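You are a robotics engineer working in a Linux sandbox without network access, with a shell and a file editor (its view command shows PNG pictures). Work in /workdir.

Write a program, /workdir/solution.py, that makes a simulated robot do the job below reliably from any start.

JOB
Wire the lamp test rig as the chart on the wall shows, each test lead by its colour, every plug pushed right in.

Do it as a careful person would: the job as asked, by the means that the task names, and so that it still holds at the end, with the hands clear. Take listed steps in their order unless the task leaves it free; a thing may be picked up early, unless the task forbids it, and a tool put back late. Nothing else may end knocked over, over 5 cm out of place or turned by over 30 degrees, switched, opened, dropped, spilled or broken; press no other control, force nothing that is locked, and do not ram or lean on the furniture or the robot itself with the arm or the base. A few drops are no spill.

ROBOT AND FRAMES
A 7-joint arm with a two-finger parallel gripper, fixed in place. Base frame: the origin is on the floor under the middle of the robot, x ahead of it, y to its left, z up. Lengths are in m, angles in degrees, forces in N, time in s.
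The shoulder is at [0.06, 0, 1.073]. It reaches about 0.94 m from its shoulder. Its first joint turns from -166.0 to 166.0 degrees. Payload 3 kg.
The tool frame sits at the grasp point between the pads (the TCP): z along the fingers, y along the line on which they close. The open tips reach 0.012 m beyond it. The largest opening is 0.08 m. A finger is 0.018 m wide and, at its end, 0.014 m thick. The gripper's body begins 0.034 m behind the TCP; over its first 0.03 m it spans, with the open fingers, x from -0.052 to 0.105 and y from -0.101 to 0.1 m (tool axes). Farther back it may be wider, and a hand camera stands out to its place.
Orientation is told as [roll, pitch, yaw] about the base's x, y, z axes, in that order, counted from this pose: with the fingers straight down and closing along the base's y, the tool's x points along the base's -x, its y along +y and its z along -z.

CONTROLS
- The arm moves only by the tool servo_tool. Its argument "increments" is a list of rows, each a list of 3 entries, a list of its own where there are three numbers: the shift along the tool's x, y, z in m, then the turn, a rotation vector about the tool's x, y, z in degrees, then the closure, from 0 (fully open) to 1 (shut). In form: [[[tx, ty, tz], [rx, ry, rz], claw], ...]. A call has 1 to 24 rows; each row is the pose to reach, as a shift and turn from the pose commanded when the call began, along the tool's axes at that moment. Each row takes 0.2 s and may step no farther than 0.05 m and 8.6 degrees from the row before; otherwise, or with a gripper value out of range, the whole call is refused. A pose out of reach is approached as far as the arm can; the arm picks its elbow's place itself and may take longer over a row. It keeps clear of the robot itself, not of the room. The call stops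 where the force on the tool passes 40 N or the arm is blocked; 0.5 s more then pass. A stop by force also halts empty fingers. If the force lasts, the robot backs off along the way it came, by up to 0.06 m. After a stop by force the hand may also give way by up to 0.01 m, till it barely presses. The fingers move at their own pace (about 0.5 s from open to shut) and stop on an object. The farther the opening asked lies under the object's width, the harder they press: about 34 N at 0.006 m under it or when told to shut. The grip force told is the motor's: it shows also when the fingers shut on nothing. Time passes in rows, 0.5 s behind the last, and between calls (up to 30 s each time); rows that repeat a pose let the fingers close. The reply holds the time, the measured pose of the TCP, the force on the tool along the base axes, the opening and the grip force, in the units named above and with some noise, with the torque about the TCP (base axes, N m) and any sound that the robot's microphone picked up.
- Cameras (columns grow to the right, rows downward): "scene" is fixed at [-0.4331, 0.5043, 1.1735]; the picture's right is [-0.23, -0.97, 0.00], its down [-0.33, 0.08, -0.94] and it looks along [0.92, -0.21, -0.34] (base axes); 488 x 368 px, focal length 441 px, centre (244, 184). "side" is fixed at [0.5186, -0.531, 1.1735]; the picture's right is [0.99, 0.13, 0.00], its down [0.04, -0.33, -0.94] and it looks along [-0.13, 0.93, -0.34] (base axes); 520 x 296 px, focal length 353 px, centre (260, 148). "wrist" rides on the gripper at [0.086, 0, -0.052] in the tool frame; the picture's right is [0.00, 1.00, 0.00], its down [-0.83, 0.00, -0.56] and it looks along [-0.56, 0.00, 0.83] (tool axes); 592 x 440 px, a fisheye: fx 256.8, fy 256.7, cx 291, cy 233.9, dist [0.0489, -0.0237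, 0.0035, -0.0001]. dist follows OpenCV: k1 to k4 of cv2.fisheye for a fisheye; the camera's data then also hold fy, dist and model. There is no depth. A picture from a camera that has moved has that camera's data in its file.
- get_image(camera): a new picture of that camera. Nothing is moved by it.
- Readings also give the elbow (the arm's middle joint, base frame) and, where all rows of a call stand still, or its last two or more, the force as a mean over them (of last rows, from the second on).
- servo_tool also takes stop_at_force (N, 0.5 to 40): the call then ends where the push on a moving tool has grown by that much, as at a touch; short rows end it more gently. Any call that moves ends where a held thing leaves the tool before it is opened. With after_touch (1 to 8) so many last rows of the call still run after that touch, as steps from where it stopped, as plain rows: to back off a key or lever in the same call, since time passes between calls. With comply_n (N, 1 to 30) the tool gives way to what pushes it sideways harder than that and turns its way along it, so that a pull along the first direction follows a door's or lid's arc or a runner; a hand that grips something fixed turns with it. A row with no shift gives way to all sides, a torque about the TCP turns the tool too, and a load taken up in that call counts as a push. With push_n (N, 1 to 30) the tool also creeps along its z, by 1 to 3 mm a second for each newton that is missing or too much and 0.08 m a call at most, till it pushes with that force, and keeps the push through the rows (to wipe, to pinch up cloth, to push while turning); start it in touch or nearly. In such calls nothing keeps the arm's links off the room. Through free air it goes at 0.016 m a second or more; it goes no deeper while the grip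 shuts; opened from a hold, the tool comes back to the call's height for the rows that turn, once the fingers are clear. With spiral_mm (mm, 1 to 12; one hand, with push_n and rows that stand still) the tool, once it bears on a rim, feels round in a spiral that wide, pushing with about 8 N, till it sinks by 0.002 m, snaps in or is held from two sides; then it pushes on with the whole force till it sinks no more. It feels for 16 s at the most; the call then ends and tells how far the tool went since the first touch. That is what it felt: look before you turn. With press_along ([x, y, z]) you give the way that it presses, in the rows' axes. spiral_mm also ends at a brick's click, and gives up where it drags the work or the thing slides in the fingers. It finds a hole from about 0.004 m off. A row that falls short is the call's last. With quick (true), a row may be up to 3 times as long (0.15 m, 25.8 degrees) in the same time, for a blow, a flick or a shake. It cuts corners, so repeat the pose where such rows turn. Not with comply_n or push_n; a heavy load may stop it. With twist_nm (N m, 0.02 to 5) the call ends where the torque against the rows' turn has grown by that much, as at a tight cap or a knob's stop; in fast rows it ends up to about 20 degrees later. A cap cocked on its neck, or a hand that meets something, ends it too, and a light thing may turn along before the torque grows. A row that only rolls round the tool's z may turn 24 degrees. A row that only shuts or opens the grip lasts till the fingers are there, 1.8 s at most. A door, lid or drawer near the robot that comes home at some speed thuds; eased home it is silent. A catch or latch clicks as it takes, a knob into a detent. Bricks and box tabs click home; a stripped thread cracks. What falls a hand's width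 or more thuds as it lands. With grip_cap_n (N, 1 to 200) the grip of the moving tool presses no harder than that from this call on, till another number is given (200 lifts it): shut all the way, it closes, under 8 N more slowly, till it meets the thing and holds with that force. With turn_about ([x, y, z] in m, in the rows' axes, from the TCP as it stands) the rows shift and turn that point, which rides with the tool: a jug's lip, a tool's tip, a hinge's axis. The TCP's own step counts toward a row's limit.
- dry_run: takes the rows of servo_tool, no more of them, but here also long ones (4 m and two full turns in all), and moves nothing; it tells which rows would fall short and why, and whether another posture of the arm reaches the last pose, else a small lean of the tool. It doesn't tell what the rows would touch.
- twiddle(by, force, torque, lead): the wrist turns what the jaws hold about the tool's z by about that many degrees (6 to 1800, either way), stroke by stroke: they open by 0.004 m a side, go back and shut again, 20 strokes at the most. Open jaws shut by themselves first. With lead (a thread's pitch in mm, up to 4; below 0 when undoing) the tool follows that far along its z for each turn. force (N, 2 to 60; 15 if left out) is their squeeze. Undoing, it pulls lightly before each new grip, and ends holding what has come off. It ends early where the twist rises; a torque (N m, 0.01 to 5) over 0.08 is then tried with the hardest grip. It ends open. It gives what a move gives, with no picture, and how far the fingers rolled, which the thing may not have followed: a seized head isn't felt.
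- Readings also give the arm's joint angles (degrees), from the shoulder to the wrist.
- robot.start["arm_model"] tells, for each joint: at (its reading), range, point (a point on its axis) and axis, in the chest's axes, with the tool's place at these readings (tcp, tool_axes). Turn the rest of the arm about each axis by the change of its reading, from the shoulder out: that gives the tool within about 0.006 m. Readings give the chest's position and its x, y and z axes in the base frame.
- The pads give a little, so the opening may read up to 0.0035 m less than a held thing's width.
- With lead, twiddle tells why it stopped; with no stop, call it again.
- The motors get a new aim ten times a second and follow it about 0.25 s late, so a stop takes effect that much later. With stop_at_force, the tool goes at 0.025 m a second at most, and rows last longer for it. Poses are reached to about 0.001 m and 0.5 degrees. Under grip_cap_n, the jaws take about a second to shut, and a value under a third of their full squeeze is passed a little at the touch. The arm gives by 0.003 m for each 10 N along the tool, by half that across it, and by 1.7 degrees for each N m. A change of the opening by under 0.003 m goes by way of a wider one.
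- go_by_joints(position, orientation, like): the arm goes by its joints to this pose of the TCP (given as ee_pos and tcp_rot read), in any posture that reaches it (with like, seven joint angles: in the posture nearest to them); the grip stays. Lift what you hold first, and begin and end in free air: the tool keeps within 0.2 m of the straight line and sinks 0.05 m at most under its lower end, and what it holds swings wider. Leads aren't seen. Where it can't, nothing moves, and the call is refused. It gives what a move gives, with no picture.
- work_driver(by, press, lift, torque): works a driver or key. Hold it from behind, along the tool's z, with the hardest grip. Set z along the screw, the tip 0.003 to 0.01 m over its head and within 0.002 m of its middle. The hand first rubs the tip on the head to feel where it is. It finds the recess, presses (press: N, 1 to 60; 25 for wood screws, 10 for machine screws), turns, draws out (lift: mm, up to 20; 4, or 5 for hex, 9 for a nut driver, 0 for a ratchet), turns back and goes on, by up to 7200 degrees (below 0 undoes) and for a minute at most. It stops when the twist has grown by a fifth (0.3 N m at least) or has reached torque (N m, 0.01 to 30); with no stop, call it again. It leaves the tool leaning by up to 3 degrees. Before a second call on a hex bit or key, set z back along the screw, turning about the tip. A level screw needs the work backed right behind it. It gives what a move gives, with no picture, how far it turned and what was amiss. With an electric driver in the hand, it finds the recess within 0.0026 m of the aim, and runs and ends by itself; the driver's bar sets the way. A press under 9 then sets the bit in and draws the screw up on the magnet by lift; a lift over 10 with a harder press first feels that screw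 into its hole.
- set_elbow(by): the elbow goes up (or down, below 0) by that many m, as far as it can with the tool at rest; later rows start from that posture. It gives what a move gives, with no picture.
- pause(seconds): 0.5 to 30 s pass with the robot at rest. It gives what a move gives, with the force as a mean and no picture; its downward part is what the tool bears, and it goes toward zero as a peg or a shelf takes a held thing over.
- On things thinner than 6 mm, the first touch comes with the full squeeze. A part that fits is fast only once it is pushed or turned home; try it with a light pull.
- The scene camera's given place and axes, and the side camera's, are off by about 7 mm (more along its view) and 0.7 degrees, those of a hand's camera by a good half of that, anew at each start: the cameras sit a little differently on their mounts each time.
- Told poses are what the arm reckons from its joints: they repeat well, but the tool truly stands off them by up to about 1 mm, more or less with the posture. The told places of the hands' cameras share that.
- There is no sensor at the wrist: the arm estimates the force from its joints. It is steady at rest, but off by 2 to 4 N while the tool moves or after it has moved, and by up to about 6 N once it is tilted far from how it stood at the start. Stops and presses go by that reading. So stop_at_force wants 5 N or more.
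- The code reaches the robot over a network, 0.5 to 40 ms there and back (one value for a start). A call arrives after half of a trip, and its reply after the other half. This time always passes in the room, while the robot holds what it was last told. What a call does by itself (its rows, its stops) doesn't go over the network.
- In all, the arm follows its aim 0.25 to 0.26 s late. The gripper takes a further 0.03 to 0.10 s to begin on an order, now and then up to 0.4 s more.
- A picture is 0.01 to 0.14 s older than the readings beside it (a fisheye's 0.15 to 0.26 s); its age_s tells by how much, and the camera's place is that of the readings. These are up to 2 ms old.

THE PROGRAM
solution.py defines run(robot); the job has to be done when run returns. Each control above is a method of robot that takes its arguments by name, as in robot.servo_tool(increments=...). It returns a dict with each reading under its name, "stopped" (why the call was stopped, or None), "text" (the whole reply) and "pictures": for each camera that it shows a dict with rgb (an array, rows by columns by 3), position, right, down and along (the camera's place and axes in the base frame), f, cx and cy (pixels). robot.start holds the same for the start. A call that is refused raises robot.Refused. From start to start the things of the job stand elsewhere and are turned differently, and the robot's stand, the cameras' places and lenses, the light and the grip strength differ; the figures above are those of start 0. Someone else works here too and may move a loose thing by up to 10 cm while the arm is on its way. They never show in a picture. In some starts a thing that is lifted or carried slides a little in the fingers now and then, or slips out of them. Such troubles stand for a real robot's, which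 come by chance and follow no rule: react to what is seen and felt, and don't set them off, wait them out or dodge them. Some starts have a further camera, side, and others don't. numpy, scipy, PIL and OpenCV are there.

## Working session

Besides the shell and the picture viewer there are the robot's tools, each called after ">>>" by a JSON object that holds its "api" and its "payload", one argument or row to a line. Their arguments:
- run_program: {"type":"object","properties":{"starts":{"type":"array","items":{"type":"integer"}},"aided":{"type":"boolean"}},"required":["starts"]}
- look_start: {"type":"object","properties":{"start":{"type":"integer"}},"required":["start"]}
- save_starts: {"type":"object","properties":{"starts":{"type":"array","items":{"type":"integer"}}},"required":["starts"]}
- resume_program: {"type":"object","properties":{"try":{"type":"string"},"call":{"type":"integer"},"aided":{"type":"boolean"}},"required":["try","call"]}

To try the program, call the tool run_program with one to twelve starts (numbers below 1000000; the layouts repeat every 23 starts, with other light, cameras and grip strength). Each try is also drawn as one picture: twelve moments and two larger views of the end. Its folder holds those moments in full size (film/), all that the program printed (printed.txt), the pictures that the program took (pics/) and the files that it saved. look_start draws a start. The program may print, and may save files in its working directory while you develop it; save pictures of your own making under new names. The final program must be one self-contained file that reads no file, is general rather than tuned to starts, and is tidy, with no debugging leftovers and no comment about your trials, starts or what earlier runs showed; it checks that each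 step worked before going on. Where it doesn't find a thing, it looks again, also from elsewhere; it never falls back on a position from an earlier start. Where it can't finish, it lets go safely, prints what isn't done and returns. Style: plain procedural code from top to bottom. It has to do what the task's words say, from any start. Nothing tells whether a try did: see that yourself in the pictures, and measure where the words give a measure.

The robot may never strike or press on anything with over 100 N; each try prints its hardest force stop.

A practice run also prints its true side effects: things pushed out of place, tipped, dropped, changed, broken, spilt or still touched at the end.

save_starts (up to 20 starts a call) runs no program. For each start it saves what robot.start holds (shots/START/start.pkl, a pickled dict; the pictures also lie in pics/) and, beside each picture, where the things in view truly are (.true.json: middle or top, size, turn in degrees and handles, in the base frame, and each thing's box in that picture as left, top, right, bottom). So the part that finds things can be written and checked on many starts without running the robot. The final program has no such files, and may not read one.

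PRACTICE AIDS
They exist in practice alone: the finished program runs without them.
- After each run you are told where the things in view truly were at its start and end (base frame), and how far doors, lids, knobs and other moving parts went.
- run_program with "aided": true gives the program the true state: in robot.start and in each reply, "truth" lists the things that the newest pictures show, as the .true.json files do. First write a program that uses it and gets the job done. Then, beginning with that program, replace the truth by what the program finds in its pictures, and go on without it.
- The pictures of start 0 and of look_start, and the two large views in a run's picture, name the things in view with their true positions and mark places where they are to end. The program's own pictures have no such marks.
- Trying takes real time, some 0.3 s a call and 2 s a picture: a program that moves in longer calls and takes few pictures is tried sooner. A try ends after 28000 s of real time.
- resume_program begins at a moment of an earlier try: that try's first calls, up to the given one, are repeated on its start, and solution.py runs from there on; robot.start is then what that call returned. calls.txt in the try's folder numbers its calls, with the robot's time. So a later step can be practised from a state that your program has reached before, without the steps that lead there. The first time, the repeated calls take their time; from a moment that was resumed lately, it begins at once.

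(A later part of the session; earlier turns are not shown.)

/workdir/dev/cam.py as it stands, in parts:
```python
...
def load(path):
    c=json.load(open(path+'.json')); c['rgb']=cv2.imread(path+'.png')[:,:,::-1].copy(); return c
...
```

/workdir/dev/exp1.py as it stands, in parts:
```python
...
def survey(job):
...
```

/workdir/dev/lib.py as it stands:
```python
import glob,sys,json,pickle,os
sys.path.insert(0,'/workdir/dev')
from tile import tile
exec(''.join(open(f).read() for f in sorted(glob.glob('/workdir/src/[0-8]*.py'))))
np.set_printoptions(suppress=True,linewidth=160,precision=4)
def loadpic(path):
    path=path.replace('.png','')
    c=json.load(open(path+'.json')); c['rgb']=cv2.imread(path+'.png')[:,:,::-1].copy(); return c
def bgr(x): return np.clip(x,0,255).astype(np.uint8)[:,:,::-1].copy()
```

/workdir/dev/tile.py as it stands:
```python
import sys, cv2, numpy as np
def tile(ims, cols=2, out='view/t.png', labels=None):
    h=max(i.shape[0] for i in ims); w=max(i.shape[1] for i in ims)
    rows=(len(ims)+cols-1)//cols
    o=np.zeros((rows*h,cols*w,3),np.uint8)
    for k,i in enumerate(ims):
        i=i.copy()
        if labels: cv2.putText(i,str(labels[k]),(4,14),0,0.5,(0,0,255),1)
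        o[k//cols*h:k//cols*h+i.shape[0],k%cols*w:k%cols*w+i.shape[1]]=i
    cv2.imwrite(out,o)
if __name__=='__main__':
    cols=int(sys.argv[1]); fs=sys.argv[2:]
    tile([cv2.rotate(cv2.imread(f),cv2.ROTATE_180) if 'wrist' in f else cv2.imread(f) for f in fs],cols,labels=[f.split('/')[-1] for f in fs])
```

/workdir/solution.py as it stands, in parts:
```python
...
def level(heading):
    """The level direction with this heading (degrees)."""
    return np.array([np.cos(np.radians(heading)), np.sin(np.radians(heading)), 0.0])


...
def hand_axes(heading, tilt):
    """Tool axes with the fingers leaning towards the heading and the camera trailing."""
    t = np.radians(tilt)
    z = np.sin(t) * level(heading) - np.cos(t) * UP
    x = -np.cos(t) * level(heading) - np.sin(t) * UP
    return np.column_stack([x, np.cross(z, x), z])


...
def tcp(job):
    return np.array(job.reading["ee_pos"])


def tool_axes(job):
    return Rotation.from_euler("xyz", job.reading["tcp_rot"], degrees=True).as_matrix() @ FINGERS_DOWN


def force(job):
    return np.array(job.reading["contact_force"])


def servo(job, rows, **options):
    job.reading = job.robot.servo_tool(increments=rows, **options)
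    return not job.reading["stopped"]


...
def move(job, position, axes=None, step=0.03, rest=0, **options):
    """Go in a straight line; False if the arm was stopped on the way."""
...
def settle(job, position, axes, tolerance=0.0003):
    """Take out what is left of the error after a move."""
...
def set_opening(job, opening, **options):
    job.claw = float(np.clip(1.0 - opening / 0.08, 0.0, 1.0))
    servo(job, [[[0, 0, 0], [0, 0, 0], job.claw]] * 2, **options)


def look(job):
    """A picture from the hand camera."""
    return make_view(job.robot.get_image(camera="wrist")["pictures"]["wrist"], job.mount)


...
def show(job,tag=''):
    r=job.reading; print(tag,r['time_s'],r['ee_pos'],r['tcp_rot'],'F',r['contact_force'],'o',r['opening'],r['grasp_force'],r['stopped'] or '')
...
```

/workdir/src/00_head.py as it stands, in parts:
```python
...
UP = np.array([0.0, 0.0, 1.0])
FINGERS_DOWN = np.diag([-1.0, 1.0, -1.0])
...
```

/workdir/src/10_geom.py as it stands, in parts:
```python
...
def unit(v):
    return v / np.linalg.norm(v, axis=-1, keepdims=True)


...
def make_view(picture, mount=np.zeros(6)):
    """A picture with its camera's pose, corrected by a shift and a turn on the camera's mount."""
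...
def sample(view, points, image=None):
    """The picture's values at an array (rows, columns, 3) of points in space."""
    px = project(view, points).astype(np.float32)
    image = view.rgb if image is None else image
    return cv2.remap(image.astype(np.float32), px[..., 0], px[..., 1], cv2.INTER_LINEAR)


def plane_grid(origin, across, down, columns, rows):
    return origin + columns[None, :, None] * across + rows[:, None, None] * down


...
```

>>> {"api": "run_program", "payload": {
  "starts": [0],
  "aided": true
}}

```text
start 0: the program ran to its end; ended at 53 s after 55 calls; force stops 0; side effects: none; picture: runs/006_start0/film.png
truly, at the start (base frame, m): red test lead middle [0.136, 0.529, 0.742]; red test plug middle [0.234, 0.603, 0.746], turned -77.0 degrees; red test plug middle [0.256, 0.505, 0.746], turned -77.0 degrees; black test lead middle [0.308, 0.335, 0.743]; black test plug middle [0.314, 0.498, 0.746], turned -45.0 degrees; black test plug middle [0.433, 0.377, 0.746], turned -45.0 degrees; yellow test lead middle [0.356, 0.168, 0.742]; yellow test plug middle [0.354, 0.29, 0.747], turned -23.0 degrees; yellow test plug middle [0.446, 0.251, 0.746], turned -23.0 degrees; blue test lead middle [0.457, 0.042, 0.741]; blue test plug middle [0.541, 0.13, 0.746], turned -68.0 degrees; blue test plug middle [0.579, 0.038, 0.746], turned -68.0 degrees
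truly, at the end (base frame, m): red test lead middle [0.262, 0.451, 0.743]; red test plug middle [0.234, 0.604, 0.746], turned -11.0 degrees; red test plug middle [0.42, 0.436, 0.746], turned -77.0 degrees; black test lead middle [0.308, 0.335, 0.743]; black test plug middle [0.314, 0.498, 0.746], turned -45.0 degrees; black test plug middle [0.433, 0.377, 0.746], turned -45.0 degrees; yellow test lead middle [0.356, 0.168, 0.742]; yellow test plug middle [0.354, 0.29, 0.747], turned -23.0 degrees; yellow test plug middle [0.446, 0.251, 0.746], turned -23.0 degrees; blue test lead middle [0.457, 0.042, 0.741]; blue test plug middle [0.541, 0.13, 0.746], turned -68.0 degrees; blue test plug middle [0.579, 0.038, 0.746], turned -68.0 degrees
8 [0.3019 0.5991 0.7886] 44.68 [ 5.62  4.03 -3.83 -7.2  -1.74 -4.29] 0.15
7 [0.3007 0.6005 0.7869] 44.82 [ 7.07  2.56 -2.63 -6.45  0.26 -4.95] 0.17
10 [0.301  0.5978 0.7881] 44.92 [ 3.62  3.03 -3.86 -7.79  3.15 -4.2 ] 0.2
6 [0.3007 0.5987 0.7873] 44.89 [ 4.65  2.87 -3.23 -5.84  2.64 -4.01] 0.22
6 [0.3013 0.5979 0.7886] 44.92 [ 3.67  3.9  -3.7  -6.94  3.02 -4.35] 0.23
6 [0.3012 0.5976 0.789 ] 44.95 [ 3.39  4.02 -3.93 -7.59  3.67 -4.51] 0.23
 29.0 [0.2415, 0.5014, 0.7742] [0.4, -11.9, 13.2] F [0.5, 1.3, 0.1] o 0.035 0.0 
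[0.24161123 0.50167809 0.75481425] 30.7 [0.2415, 0.5014, 0.7553] [-0.2, -11.9, 12.9] F [-0.6, 0.8, 0.0] o 0.035 0.0 
 31.9 [0.2415, 0.5015, 0.7553] [-0.2, -11.9, 12.9] F [-0.7, 0.7, 0.1] o 0.0115 33.6 
 32.8 [0.2415, 0.5015, 0.7553] [-0.2, -11.9, 12.9] F [-1.0, 0.8, 0.0] o 0.0115 33.8 
 34.5 [0.2413, 0.5016, 0.7948] [-0.1, -12.0, 12.9] F [0.7, 0.1, -2.0] o 0.0115 34.4 
[0.37478579 0.44073361 0.7972868 ] 36.6 [0.3753, 0.441, 0.797] [0.2, -12.5, 44.9] F [0.4, 1.1, -0.1] o 0.0115 33.2 
 40.3 [0.3751, 0.4408, 0.7974] [0.0, -12.3, 44.9] F [0.0, 2.0, -0.6] o 0.0115 34.0 
[0.38610922 0.45203759 0.7972868 ] 41.4 [0.3862, 0.452, 0.7972] [-0.2, -11.9, 45.0] F [-1.1, 1.1, -0.1] o 0.0115 34.0 
 41.4 [0.3862, 0.452, 0.7972] [-0.2, -11.9, 45.0] F [-1.1, 1.1, -0.1] o 0.0115 34.0 
0.0013 42.5 [0.3869, 0.4531, 0.7969] [-0.2, -12.3, 45.0] F [-3.2, -2.2, 1.0] o 0.0115 34.5 
0.0017 43.7 [0.3873, 0.4532, 0.7966] [-0.4, -12.6, 45.1] F [-6.7, -5.4, 1.4] o 0.0115 33.4 
0.002 44.8 [0.3874, 0.4536, 0.7964] [-0.2, -13.0, 45.0] F [-9.1, -9.5, 2.3] o 0.0115 33.7 
0.0021 45.9 [0.3874, 0.4537, 0.7961] [-0.1, -13.3, 45.0] F [-11.9, -14.5, 1.0] o 0.0115 34.0 
0.0025 47.0 [0.3877, 0.454, 0.7958] [-0.1, -13.6, 45.0] F [-15.5, -18.9, 2.6] o 0.0115 34.3 
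0.0029 48.1 [0.3881, 0.4542, 0.7957] [-0.1, -14.1, 45.0] F [-18.9, -21.4, 2.1] o 0.0115 33.6 
time_s: 48.1
ee_pos: [0.3881, 0.4542, 0.7957]
tcp_rot: [-0.1, -14.1, 45.0]
contact_force: [-18.9, -21.4, 2.1]
mean force: [-19.18, -21.56, 1.96]
torque: [1.03, -1.26, -0.05]
opening: 0.0115
grasp_force: 33.6
joint angles: [50.9, 28.6, 0.9, 131.9, -20.3, 6.0, 26.5]
elbow: [0.2001, 0.1739, 1.3109]
joints allow a turn about the tool's z of: [150.0, -270.0]
chest position: [-0.0005, -0.0006, 1.0729]
chest axes: [[1.0, 0.0, 0.0005], [0.0, 1.0, 0.0006], [-0.0005, -0.0006, 1.0]]
 50.6 [0.3886, 0.4541, 0.7957] [0.0, -14.4, 45.0] F [-0.7, 0.1, 0.2] o 0.0295 0.1
```

```bash
cd /workdir; ls runs/006_start0/pics/*.png | xargs -n1 basename | tr '\n' ' '; python3 dev/tile.py 3 $(ls runs/006_start0/pics/*_wrist.png | tail -12 | head -9)
```

```text
000_scene.png 000_side.png 000_wrist.png 002_wrist.png 005_wrist.png 007_wrist.png 009_wrist.png 012_wrist.png 014_wrist.png 017_wrist.png 020_wrist.png 023_wrist.png 029_wrist.png 032_wrist.png 035_wrist.png 037_wrist.png 044_wrist.png 045_side.png 047_wrist.png 056_wrist.png 057_side.png 059_wrist.png 061_wrist.png 064_wrist.png 
```

View /workdir/view/t.png

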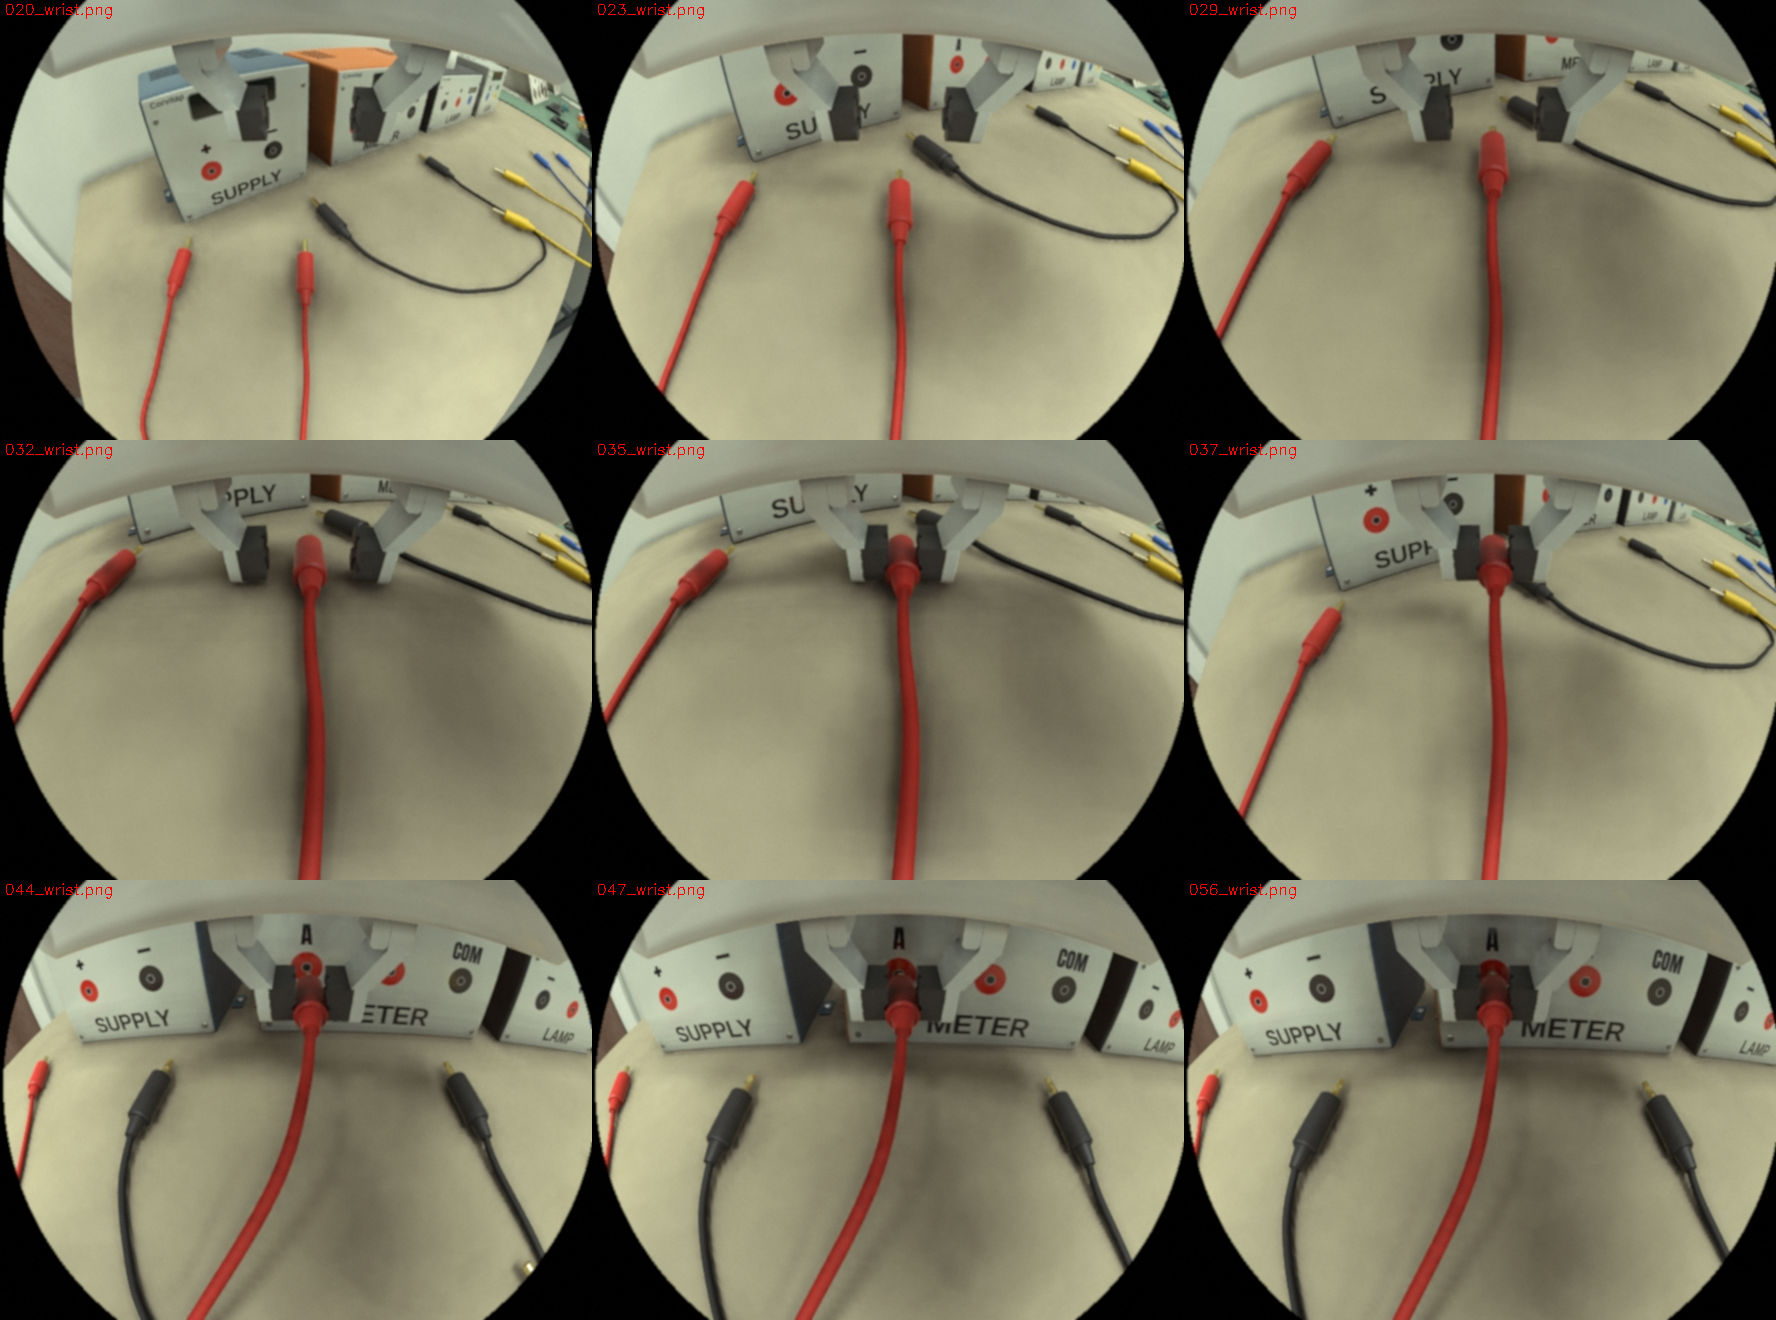

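```bash
cd /workdir; cat > /tmp/a.py <<'E'
exec(open('dev/lib.py').read())
a=cv2.imread('runs/006_start0/pics/057_side.png'); b=cv2.imread('runs/006_start0/pics/047_wrist.png'); c=cv2.imread('runs/006_start0/pics/056_wrist.png')
b=cv2.rotate(b,cv2.ROTATE_180);c=cv2.rotate(c,cv2.ROTATE_180)
z=lambda x,f:cv2.resize(x,None,fx=f,fy=f,interpolation=cv2.INTER_CUBIC)
tile([z(a[60:200,190:330],4),z(b[20:160,235:375],4),z(c[20:160,235:375],4)],3)
E
python3 /tmp/a.py
```

```text
(no output)
```

View /workdir/view/t.png

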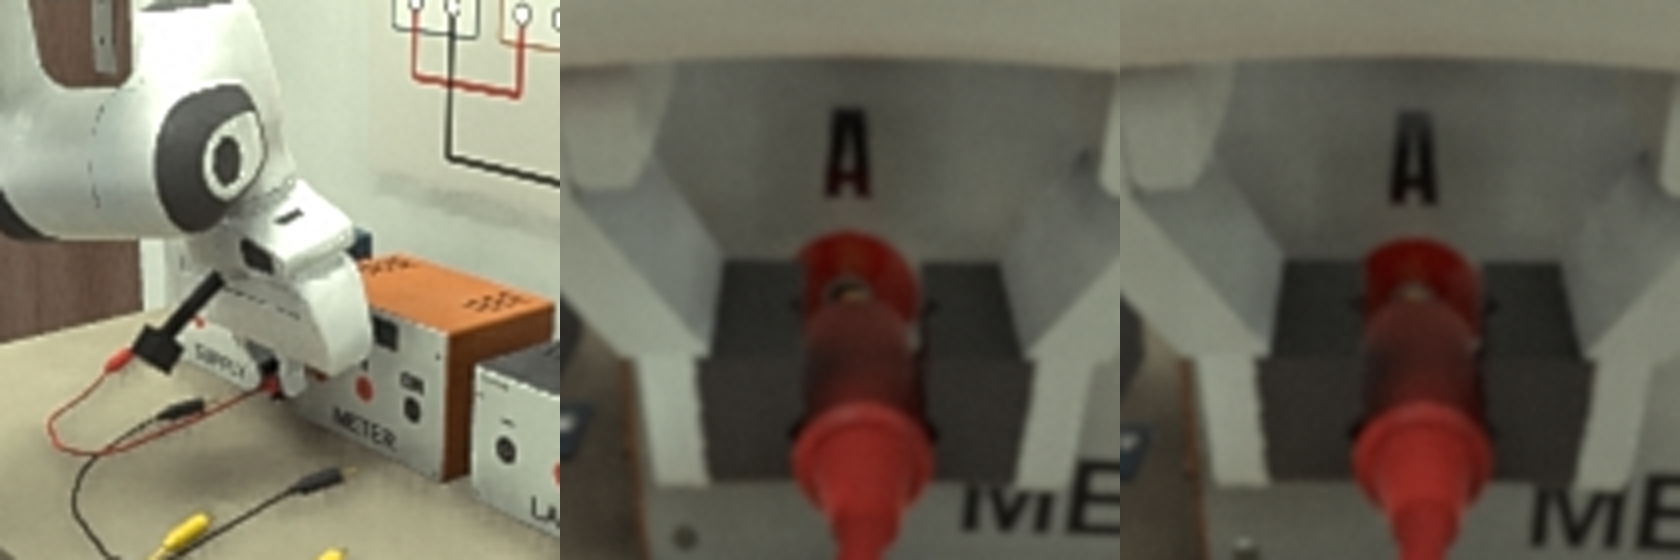

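```bash
cd /workdir; cat > /tmp/a.py <<'E'
exec(open('dev/lib.py').read())
ims=[]
for i,cam in [(6,'scene'),(14,'scene'),(22,'scene'),(7,'side'),(16,'side'),(0,'side'),(10,'side'),(13,'side')]:
    s=pickle.load(open(f'shots/{i}/start.pkl','rb')); v=make_view(s['pictures'][cam]); T=np.array(s['ee_pos'])
    f=unit(T+0.05*UP-v.origin); r=unit(np.cross(f,UP)); dn=np.cross(f,r)
    g=np.arange(-200,200)*0.0007
    im=bgr(sample(v,plane_grid(T+0.05*UP,r,dn,g,g)))
    def P(p):
        q=T+FINGERS_DOWN@np.array(p); d=q-v.origin; q=v.origin+d*((T+0.05*UP-v.origin)@f)/(d@f)-(T+0.05*UP); return int(200+q@r/0.0007),int(200+q@dn/0.0007)
    for p in [(0,0,0),(-0.052,0,-0.034),(-0.052,0,-0.064),(0.105,0,-0.034),(0.105,0,-0.064),(0.086,0,-0.052)]: cv2.circle(im,P(p),2,(0,0,255),-1)
    ims.append(im)
tile(ims,4)
E
python3 /tmp/a.py
```

```text
(no output)
```

View /workdir/view/t.png

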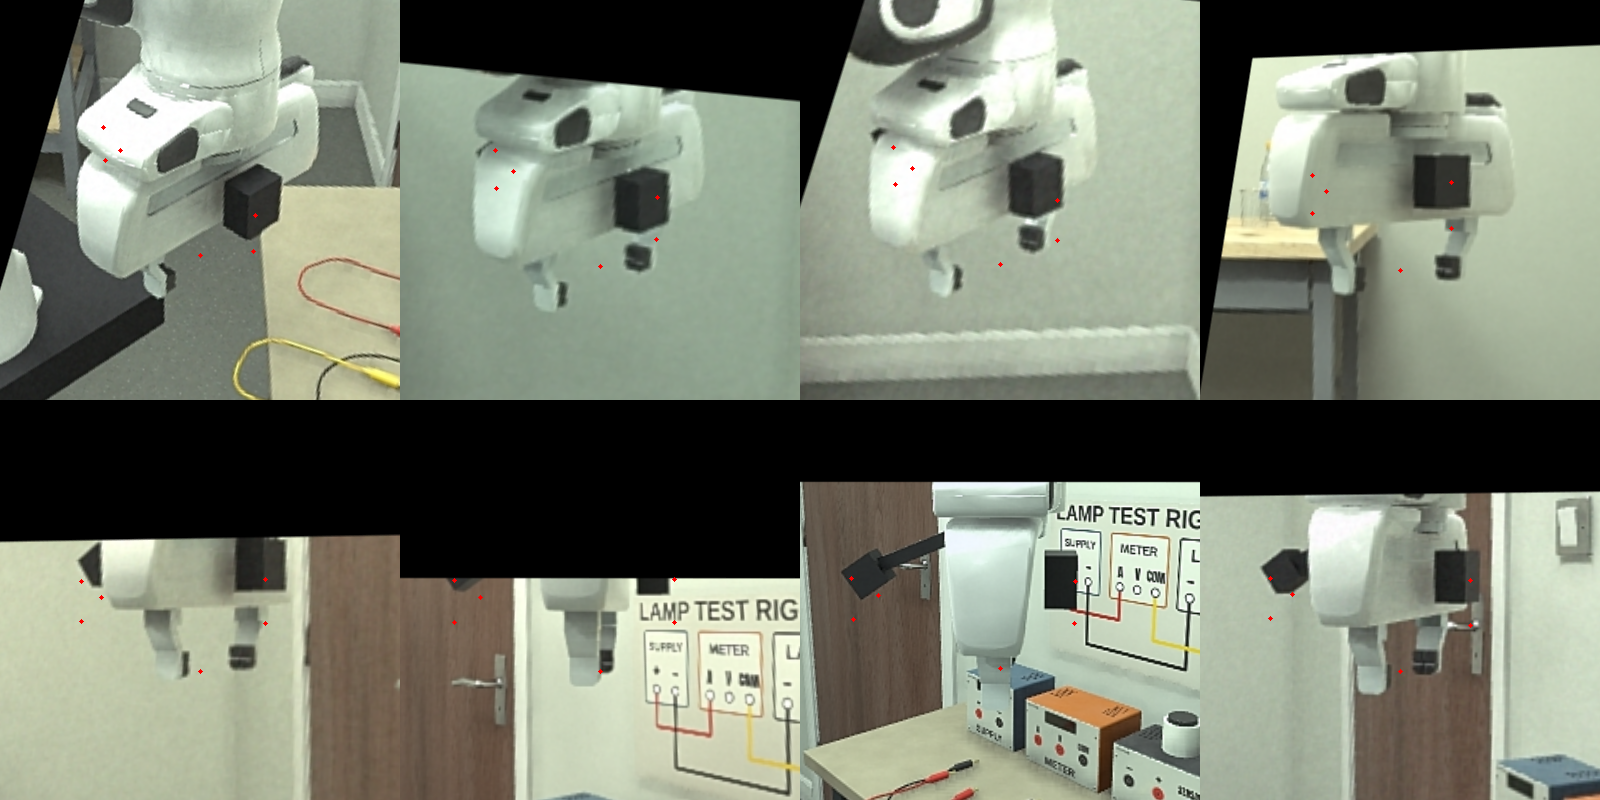

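```bash
cd /workdir; sed -n '1,/^def run/p' dev/exp1.py | head -n -1 > dev/common.py; cat > dev/exp2.py <<'E'
def probe(job,p,A,dirn,dist,tag):
    move(job,p,A,rest=1)
    move(job,p+dirn*dist,A,step=0.003,stop_at_force=6)
    q=tcp(job)-job.sockets[0]; h=job.heading
    print(tag,'d %.4f r %.4f z %.4f'%(q@level(h),q@level(h-90),tcp(job)[2]),job.reading['tcp_rot'],job.reading['contact_force'],job.reading['torque'],bool(job.reading['stopped']))
    move(job,p,A)
def run(robot):
    job=SimpleNamespace(robot=robot,reading=robot.start,claw=0.0,mount=np.zeros(6))
    survey(job)
    h=job.heading; d=level(h); r=level(h-90); S=job.sockets[0].copy(); S[2]=0
    P=lambda a,b,z: S+a*d+b*r+z*UP
    move(job,P(-0.1,0.42,0.85),hand_axes(h,0))
    for t in (0,15,25,30,35,40):
        probe(job,P(-0.05,0.36,0.785),hand_axes(h,t),-UP,0.04,f'table tilt {t}')
    move(job,P(-0.1,0.36,0.93),hand_axes(h,10))
    for b,n in [(0.59,'lux'),(0.46,'lamp'),(0.215,'meter'),(0.03,'supply')]:
        move(job,P(0.012,b,0.93),hand_axes(h,10))
        probe(job,P(0.012,b,0.885),hand_axes(h,10),-UP,0.05,'top '+n)
        move(job,P(0.012,b,0.93))
    move(job,P(-0.06,0.03,0.93))
    for t in (10,20,25,30,35):
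        probe(job,P(-0.055,0.03,0.798),hand_axes(h,t),d,0.05,f'supply tilt {t}')
    probe(job,P(-0.04,0.03,0.82),hand_axes(h,45),d,0.05,f'finger 45')
    probe(job,P(-0.04,0.59,0.82),hand_axes(h,45),d,0.05,f'finger 45')
    move(job,P(-0.1,0.3,0.93))
E
cat src/[0-8]*.py dev/common.py dev/exp2.py > solution.py
```

```text
(no output)
```

>>> {"api": "run_program", "payload": {
  "starts": [0],
  "aided": true
}}

```text
start 0: the program ran to its end; ended at 118 s after 84 calls; force stops 1, the hardest at 40 N; side effects: none; picture: runs/007_start0/film.png
truly, at the start (base frame, m): red test lead middle [0.136, 0.529, 0.742]; red test plug middle [0.234, 0.603, 0.746], turned -77.0 degrees; red test plug middle [0.256, 0.505, 0.746], turned -77.0 degrees; black test lead middle [0.308, 0.335, 0.743]; black test plug middle [0.314, 0.498, 0.746], turned -45.0 degrees; black test plug middle [0.433, 0.377, 0.746], turned -45.0 degrees; yellow test lead middle [0.356, 0.168, 0.742]; yellow test plug middle [0.354, 0.29, 0.747], turned -23.0 degrees; yellow test plug middle [0.446, 0.251, 0.746], turned -23.0 degrees; blue test lead middle [0.457, 0.042, 0.741]; blue test plug middle [0.541, 0.13, 0.746], turned -68.0 degrees; blue test plug middle [0.579, 0.038, 0.746], turned -68.0 degrees
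truly, at the end (base frame, m): red test lead middle [0.136, 0.529, 0.742]; red test plug middle [0.234, 0.603, 0.746], turned -77.0 degrees; red test plug middle [0.256, 0.505, 0.746], turned -77.0 degrees; black test lead middle [0.308, 0.335, 0.743]; black test plug middle [0.314, 0.498, 0.746], turned -45.0 degrees; black test plug middle [0.433, 0.377, 0.746], turned -45.0 degrees; yellow test lead middle [0.356, 0.168, 0.742]; yellow test plug middle [0.354, 0.29, 0.747], turned -23.0 degrees; yellow test plug middle [0.445, 0.251, 0.746], turned -23.0 degrees; blue test lead middle [0.457, 0.042, 0.741]; blue test plug middle [0.541, 0.13, 0.746], turned -68.0 degrees; blue test plug middle [0.579, 0.038, 0.746], turned -68.0 degrees
8 [0.301  0.5962 0.7849] 44.76 [ 5.05  4.35 -2.4   7.66 -1.98 -6.48] 0.21
7 [0.3005 0.5986 0.7835] 44.64 [ 6.6   3.17 -1.59  7.8  -2.34 -4.88] 0.3
10 [0.2984 0.599  0.7845] 45.03 [ 6.42  0.52 -2.8  -3.24  4.75 -5.04] 0.3
6 [0.299  0.6    0.7857] 44.99 [ 6.85  2.18 -2.22 -2.43  4.38 -4.78] 0.33
6 [0.3003 0.5972 0.7888] 45.02 [ 3.69  4.01 -4.01 -5.75  5.16 -4.76] 0.33
6 [0.3004 0.5971 0.7889] 45.02 [ 3.67  3.95 -4.17 -6.43  4.86 -4.59] 0.32
table tilt 0 d -0.0521 r 0.3613 z 0.7804 [0.1, 0.3, 45.0] [0.6, 0.9, 0.5] [-0.15, 0.12, -0.02] True
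table tilt 15 d -0.0493 r 0.3599 z 0.7543 [-0.1, -15.1, 45.1] [0.7, 0.7, 0.5] [-0.18, 0.08, 0.12] True
table tilt 25 d -0.0499 r 0.3601 z 0.7549 [0.0, -25.1, 45.2] [1.1, 0.8, 0.0] [-0.16, 0.23, 0.11] True
table tilt 30 d -0.0495 r 0.3606 z 0.7583 [0.0, -30.1, 45.2] [0.9, 2.5, -0.1] [-0.26, 0.17, 0.08] True
table tilt 35 d -0.0495 r 0.3603 z 0.7668 [-0.4, -34.7, 45.3] [0.7, 1.1, 0.8] [-0.19, 0.15, 0.13] True
table tilt 40 d -0.0491 r 0.3608 z 0.7844 [0.4, -37.7, 44.8] [0.6, 0.5, 0.4] [-0.15, -0.01, 0.26] False
top lux d 0.0119 r 0.5893 z 0.8687 [0.0, -9.8, 44.8] [0.7, 1.7, 1.9] [-0.24, 0.12, 0.04] True
top lamp d 0.0119 r 0.4603 z 0.8536 [0.0, -9.9, 45.0] [0.0, 0.5, 1.1] [-0.18, 0.19, 0.0] True
top meter d 0.0122 r 0.2149 z 0.8686 [0.0, -10.2, 45.1] [0.5, 1.3, 1.4] [-0.23, 0.17, 0.05] True
top supply d 0.0123 r 0.0303 z 0.8785 [0.2, -10.0, 45.0] [-0.3, -0.5, 2.2] [-0.16, 0.04, 0.13] True
supply tilt 10 d -0.0431 r 0.0299 z 0.7982 [0.2, -9.9, 44.9] [-0.7, 0.5, 1.4] [-0.17, -0.14, 0.13] True
supply tilt 20 d -0.0335 r 0.0291 z 0.7976 [-0.1, -19.8, 45.2] [0.9, 1.5, 0.1] [-0.21, 0.07, -0.02] True
supply tilt 25 d -0.0277 r 0.0286 z 0.7975 [0.2, -25.2, 44.8] [-0.7, -0.5, 0.0] [-0.04, -0.01, 0.26] True
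supply tilt 30 d -0.0221 r 0.0294 z 0.7987 [-0.2, -30.1, 45.0] [-1.4, 0.2, 0.1] [-0.03, -0.11, 0.23] True
supply tilt 35 d -0.0166 r 0.0300 z 0.7981 [0.0, -35.0, 44.8] [0.2, -0.2, -0.2] [-0.17, -0.08, 0.21] True
finger 45 d -0.0145 r 0.0304 z 0.8203 [0.0, -45.1, 44.9] [-0.4, 0.6, -0.5] [-0.12, -0.01, 0.28] True
finger 45 d -0.0346 r 0.1241 z 0.8315 [-1.7, -44.0, 45.2] [0.0, 0.4, 0.0] [-0.05, 0.05, 0.16] False
```

```bash
cd /workdir; cat > dev/exp3.py <<'E'
def run(robot):
    job=SimpleNamespace(robot=robot,reading=robot.start,claw=0.0,mount=np.zeros(6))
    survey(job)
    h=job.heading; d=level(h); r=level(h-90)
    c=np.array([0.256,0.505,0.7465]); a=level(13); T=22
    A=hand_axes(13,T)
    g=c+0.008*a-0.026*a+0.009*UP
    set_opening(job,0.03)
    move(job,g+0.03*UP,A,rest=2); settle(job,g+0.03*UP,A); look(job); show(job)
    move(job,g,A,step=0.005,rest=2); look(job); show(job,g)
    set_opening(job,0.0); show(job); look(job)
    move(job,g+0.04*UP,A,step=0.01,rest=2); show(job); look(job)
    S=job.sockets[2].copy(); S[2]=0.790; A=hand_axes(h,T)
    home=S-0.026*d+0.009*UP
    move(job,home-0.035*d,A,rest=2); look(job)
    def rel(tag):
        q=tcp(job)-home; F=force(job); print(tag,'pos',(np.array([q@d,q@r,q[2]])*1000).round(1),'F',np.array([F@d,F@r,F[2]]).round(1),job.reading['tcp_rot'],job.reading['stopped'] or '', job.reading.get('sound',''))
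    for off in [(0.003,0),(0.002,0),(0,0.002),(0,-0.002),(-0.002,0),(0,0)]:
        p=home-0.020*d+off[0]*r+off[1]*UP
        move(job,p,A,rest=2); settle(job,p,A); look(job); rel(off)
        for k in range(14):
            servo(job,[[list(tool_axes(job).T@d*0.002),[0,0,0],1.0]]*2)
            if k>0: rel('  ')
            if force(job)@d<-(9 if off!=(0,0) else 25) or (off!=(0,0) and (tcp(job)-home)@d>-0.009): break
        look(job)
        if off!=(0,0):
            move(job,tcp(job)-0.012*d,step=0.003); rel('back')
    print(job.reading['text'])
    for k in range(12):
        servo(job,[[list(tool_axes(job).T@d*-0.002),[0,0,0],1.0]]*2); rel('pull')
        if (tcp(job)-home)@d<-0.007: break
    set_opening(job,0.03); show(job); look(job); robot.pause(seconds=3); look(job)
    move(job,tcp(job)+0.04*UP-0.02*d,rest=2); look(job)
    move(job,tcp(job)+0.08*UP-0.04*d,rest=2); look(job)
E
cat src/[0-8]*.py dev/common.py dev/exp3.py > solution.py
```

```text
(no output)
```

>>> {"api": "run_program", "payload": {
  "starts": [0],
  "aided": true
}}

```text
start 0: the program ran to its end; ended at 113 s after 123 calls; force stops 0; side effects: none; picture: runs/008_start0/film.png
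truly, at the start (base frame, m): red test lead middle [0.136, 0.529, 0.742]; red test plug middle [0.234, 0.603, 0.746], turned -77.0 degrees; red test plug middle [0.256, 0.505, 0.746], turned -77.0 degrees; black test lead middle [0.308, 0.335, 0.743]; black test plug middle [0.314, 0.498, 0.746], turned -45.0 degrees; black test plug middle [0.433, 0.377, 0.746], turned -45.0 degrees; yellow test lead middle [0.356, 0.168, 0.742]; yellow test plug middle [0.354, 0.29, 0.747], turned -23.0 degrees; yellow test plug middle [0.446, 0.251, 0.746], turned -23.0 degrees; blue test lead middle [0.457, 0.042, 0.741]; blue test plug middle [0.541, 0.13, 0.746], turned -68.0 degrees; blue test plug middle [0.579, 0.038, 0.746], turned -68.0 degrees
truly, at the end (base frame, m): red test lead middle [0.269, 0.451, 0.753]; red test plug middle [0.233, 0.604, 0.746], turned -6.0 degrees; red test plug middle [0.404, 0.471, 0.787], turned -45.0 degrees; black test lead middle [0.308, 0.335, 0.743]; black test plug middle [0.314, 0.498, 0.746], turned -45.0 degrees; black test plug middle [0.433, 0.377, 0.746], turned -45.0 degrees; yellow test lead middle [0.356, 0.168, 0.742]; yellow test plug middle [0.354, 0.29, 0.747], turned -23.0 degrees; yellow test plug middle [0.446, 0.251, 0.746], turned -23.0 degrees; blue test lead middle [0.457, 0.042, 0.741]; blue test plug middle [0.541, 0.13, 0.746], turned -68.0 degrees; blue test plug middle [0.579, 0.038, 0.746], turned -68.0 degrees

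back pos [-18.8  -0.2  -1.5] F [ 1.4 -0.9 -0.1] [0.0, -22.1, 45.2]  
(-0.002, 0) pos [-20.   -2.2   0.1] F [ 0.6 -0.7 -0.2] [0.0, -22.0, 44.7]  
   pos [-16.6  -2.3   0.2] F [-1.1 -0.6 -0.9] [0.0, -22.0, 44.7]  
   pos [-16.5  -2.4   0.1] F [-7.2 -0.1 -0.2] [-0.1, -21.9, 44.7]  
   pos [-16.4  -2.3   0.2] F [-10.   -0.4  -0.9] [-0.1, -21.7, 44.7]  
back pos [-24.1  -2.4   1. ] F [ 1.6 -0.1  0.2] [0.0, -22.0, 44.6]  
(0, 0) pos [-19.7  -0.    0.2] F [ 0.8 -0.4 -0.3] [-0.3, -22.1, 45.1]  
   pos [-16.6  -0.3  -0.1] F [-1.6 -1.5  0.1] [-0.3, -22.0, 45.2]  
   pos [-16.3  -0.3  -0.1] F [-6.9 -1.1  0.8] [-0.4, -21.9, 45.2]  
   pos [-14.   -0.3  -1.4] F [-3.3 -0.3 -4.9] [-0.4, -21.6, 45.2]  
   pos [-10.9  -0.3  -1.5] F [-2.9 -1.2 -4. ] [-0.3, -21.7, 45.2]  
   pos [-9.1 -0.3 -1.6] F [-3.2 -1.6 -4.3] [-0.1, -21.7, 45.0]  
   pos [-6.9 -0.4 -1.2] F [-5.2 -0.3 -3.2] [-0.1, -21.7, 45.0]  
   pos [-6.  -0.1 -1.4] F [-8.1 -0.3 -2.6] [-0.2, -21.6, 45.1]  
   pos [-5.4 -0.2 -1.3] F [-11.1   0.2  -2.1] [-0.2, -21.5, 45.1]  
   pos [-2.9 -0.2 -1.3] F [-10.4  -1.   -3.6] [-0.2, -21.6, 45.1]  
   pos [-1.  -0.1 -1.5] F [-9.3 -0.9 -2.8] [-0.2, -21.6, 45.1]  
   pos [-0.5 -0.1 -1.5] F [-14.4  -0.7  -1.9] [-0.2, -21.5, 45.2]  
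   pos [-0.5 -0.2 -1.4] F [-21.1   0.2  -2.2] [-0.2, -21.3, 45.1]  
   pos [-0.5 -0.2 -1.4] F [-25.7  -0.1   0.4] [-0.2, -21.3, 45.2]  
time_s: 97.0
ee_pos: [0.3977, 0.4639, 0.7976]
tcp_rot: [-0.2, -21.3, 45.2]
contact_force: [-18.3, -18.1, 0.4]
torque: [-0.08, -0.02, 0.17]
opening: 0.0115
grasp_force: 34.1
joint angles: [53.6, 30.8, -5.9, 129.4, -46.6, -1.9, 50.8]
elbow: [0.2051, 0.1821, 1.302]
joints allow a turn about the tool's z of: [160.0, -280.0]
chest position: [-0.0003, -0.0004, 1.073]
chest axes: [[1.0, 0.0, 0.0004], [0.0, 1.0, 0.0004], [-0.0004, -0.0004, 1.0]]
pull pos [-0.5 -0.2 -1.4] F [-21.4   0.2  -0.1] [-0.2, -21.4, 45.1]  
pull pos [-0.5 -0.2 -1.5] F [-14.9  -0.8  -1.9] [-0.2, -21.5, 45.1]  
pull pos [-0.5 -0.2 -1.5] F [-10.7  -0.6  -2.8] [-0.2, -21.6, 45.1]  
pull pos [-0.5 -0.1 -1.6] F [-4.1 -1.3 -4. ] [-0.1, -21.7, 45.1]  
pull pos [-0.5 -0.1 -1.6] F [ 2.7 -1.8 -5.7] [-0.1, -21.8, 45.1]  
pull pos [-0.8 -0.1 -0.8] F [ 7.9 -2.4 -6.2] [0.0, -22.1, 45.0]  
pull pos [-2.  -0.3 -0.5] F [11.2  0.2 -5. ] [0.0, -22.2, 44.8]  
pull pos [-4.1 -0.3 -0.5] F [11.6 -1.4 -4.9] [0.1, -22.2, 44.9]  
pull pos [-8.6 -0.3 -0.4] F [ 4.6 -0.5 -3.7] [0.0, -22.0, 44.9]  
 106.8 [0.3919, 0.4583, 0.7985] [-0.1, -22.0, 45.0] F [0.7, 0.6, -0.6] o 0.0295 0.0
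```

```bash
cd /workdir; sed -n '6,48p' runs/008_start0/printed.txt | cut -c1-110; cat > /tmp/a.py <<'E'
exec(open('dev/lib.py').read())
fs=sorted(glob.glob('runs/008_start0/pics/*_wrist.png'))
fs=[fs[i] for i in (9,11,12,13,-7,-6,-5,-4,-3,-2)]
z=lambda x,f:cv2.resize(x,None,fx=f,fy=f,interpolation=cv2.INTER_CUBIC)
tile([z(cv2.rotate(cv2.imread(f),cv2.ROTATE_180)[50:210,245:365],2.6) for f in fs],5,labels=[f[-13:-10] for f in fs])
E
python3 /tmp/a.py
```

```text
6 [0.3015 0.5978 0.789 ] 44.92 [ 3.65  4.33 -3.75 -7.25  3.16 -4.17] 0.2
 24.1 [0.2383, 0.501, 0.7856] [0.1, -22.0, 13.1] F [0.8, 1.5, -0.6] o 0.03 0.1 
[0.23846134 0.50095088 0.7555    ] 26.4 [0.2386, 0.5011, 0.7559] [0.1, -22.1, 12.6] F [0.0, 1.1, -0.2] o 0.03 
 27.5 [0.2386, 0.5011, 0.7558] [0.1, -22.0, 12.6] F [-0.3, 1.3, -0.5] o 0.0115 33.5 
 29.3 [0.2383, 0.5007, 0.7956] [0.1, -22.1, 13.1] F [-0.2, 1.2, -1.6] o 0.0115 33.4 
(0.003, 0) pos [-19.3   2.6  -0.3] F [ 1.7  0.6 -0.3] [-0.1, -22.3, 45.0]  
   pos [-16.6   2.   -0.1] F [-2.3 -0.8 -0.6] [0.0, -22.3, 45.1]  
   pos [-16.6   2.1  -0.2] F [-7.6 -1.   0.3] [-0.1, -22.2, 45.1]  
   pos [-16.4   2.1  -0.4] F [-13.9  -1.4   1.3] [-0.1, -22.0, 45.2]  
back pos [-22.6   2.6  -1. ] F [ 1.2 -1.2  0. ] [-0.1, -22.4, 45.0]  
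(0.002, 0) pos [-20.1   2.4  -0.3] F [ 1.9  0.1 -0.9] [-0.3, -21.9, 45.1]  
   pos [-16.6   2.9  -0.7] F [-2.8 -0.1 -0.7] [0.1, -21.6, 45.0]  
   pos [-16.6   2.7  -0.6] F [-5.9  1.1 -0.5] [0.0, -21.4, 44.9]  
   pos [-16.4   2.5  -0.8] F [-13.4   1.8   2. ] [0.0, -21.4, 44.9]  
back pos [-23.3   2.6   0.1] F [ 0.9 -0.2 -0.8] [0.1, -21.7, 45.0]  
(0, 0.002) pos [-19.3   0.2   2.9] F [ 0.   0.6 -1.3] [-0.1, -22.0, 44.7]  
   pos [-16.6   0.2   2.6] F [-2.1 -0.6  0.2] [0.0, -22.0, 44.7]  
   pos [-16.5   0.2   2.5] F [-6.6  0.2  0.8] [-0.1, -21.9, 44.7]  
   pos [-16.5   0.    2.5] F [-13.    1.1   2.1] [-0.1, -21.8, 44.6]  
back pos [-23.5  -0.3   2.6] F [ 1.1 -0.4 -0.8] [0.0, -22.0, 44.7]  
(0, -0.002) pos [-19.8  -0.   -2.1] F [ 1.   0.6 -0.8] [0.0, -22.0, 45.2]  
   pos [-15.4   0.3  -2.2] F [ 0.4 -0.3 -0.8] [0.0, -22.0, 45.2]  
   pos [-13.7   0.   -2.1] F [ 0.1 -1.  -0.7] [0.0, -22.0, 45.2]  
   pos [-12.5  -0.1  -1.9] F [-1.8 -1.  -2.5] [-0.1, -21.8, 45.3]  
   pos [-11.1  -0.1  -2. ] F [-4.  -0.8 -2.3] [-0.1, -21.8, 45.2]  
   pos [-8.6 -0.3 -1.8] F [-2.4 -0.4 -2.3] [0.0, -21.8, 45.2]  
back pos [-18.8  -0.2  -1.5] F [ 1.4 -0.9 -0.1] [0.0, -22.1, 45.2]  
(-0.002, 0) pos [-20.   -2.2   0.1] F [ 0.6 -0.7 -0.2] [0.0, -22.0, 44.7]  
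   pos [-16.6  -2.3   0.2] F [-1.1 -0.6 -0.9] [0.0, -22.0, 44.7]  
   pos [-16.5  -2.4   0.1] F [-7.2 -0.1 -0.2] [-0.1, -21.9, 44.7]  
   pos [-16.4  -2.3   0.2] F [-10.   -0.4  -0.9] [-0.1, -21.7, 44.7]  
back pos [-24.1  -2.4   1. ] F [ 1.6 -0.1  0.2] [0.0, -22.0, 44.6]  
(0, 0) pos [-19.7  -0.    0.2] F [ 0.8 -0.4 -0.3] [-0.3, -22.1, 45.1]  
   pos [-16.6  -0.3  -0.1] F [-1.6 -1.5  0.1] [-0.3, -22.0, 45.2]  
   pos [-16.3  -0.3  -0.1] F [-6.9 -1.1  0.8] [-0.4, -21.9, 45.2]  
   pos [-14.   -0.3  -1.4] F [-3.3 -0.3 -4.9] [-0.4, -21.6, 45.2]  
   pos [-10.9  -0.3  -1.5] F [-2.9 -1.2 -4. ] [-0.3, -21.7, 45.2]  
   pos [-9.1 -0.3 -1.6] F [-3.2 -1.6 -4.3] [-0.1, -21.7, 45.0]  
   pos [-6.9 -0.4 -1.2] F [-5.2 -0.3 -3.2] [-0.1, -21.7, 45.0]  
   pos [-6.  -0.1 -1.4] F [-8.1 -0.3 -2.6] [-0.2, -21.6, 45.1]  
   pos [-5.4 -0.2 -1.3] F [-11.1   0.2  -2.1] [-0.2, -21.5, 45.1]  
   pos [-2.9 -0.2 -1.3] F [-10.4  -1.   -3.6] [-0.2, -21.6, 45.1]  
   pos [-1.  -0.1 -1.5] F [-9.3 -0.9 -2.8] [-0.2, -21.6, 45.1]  
```

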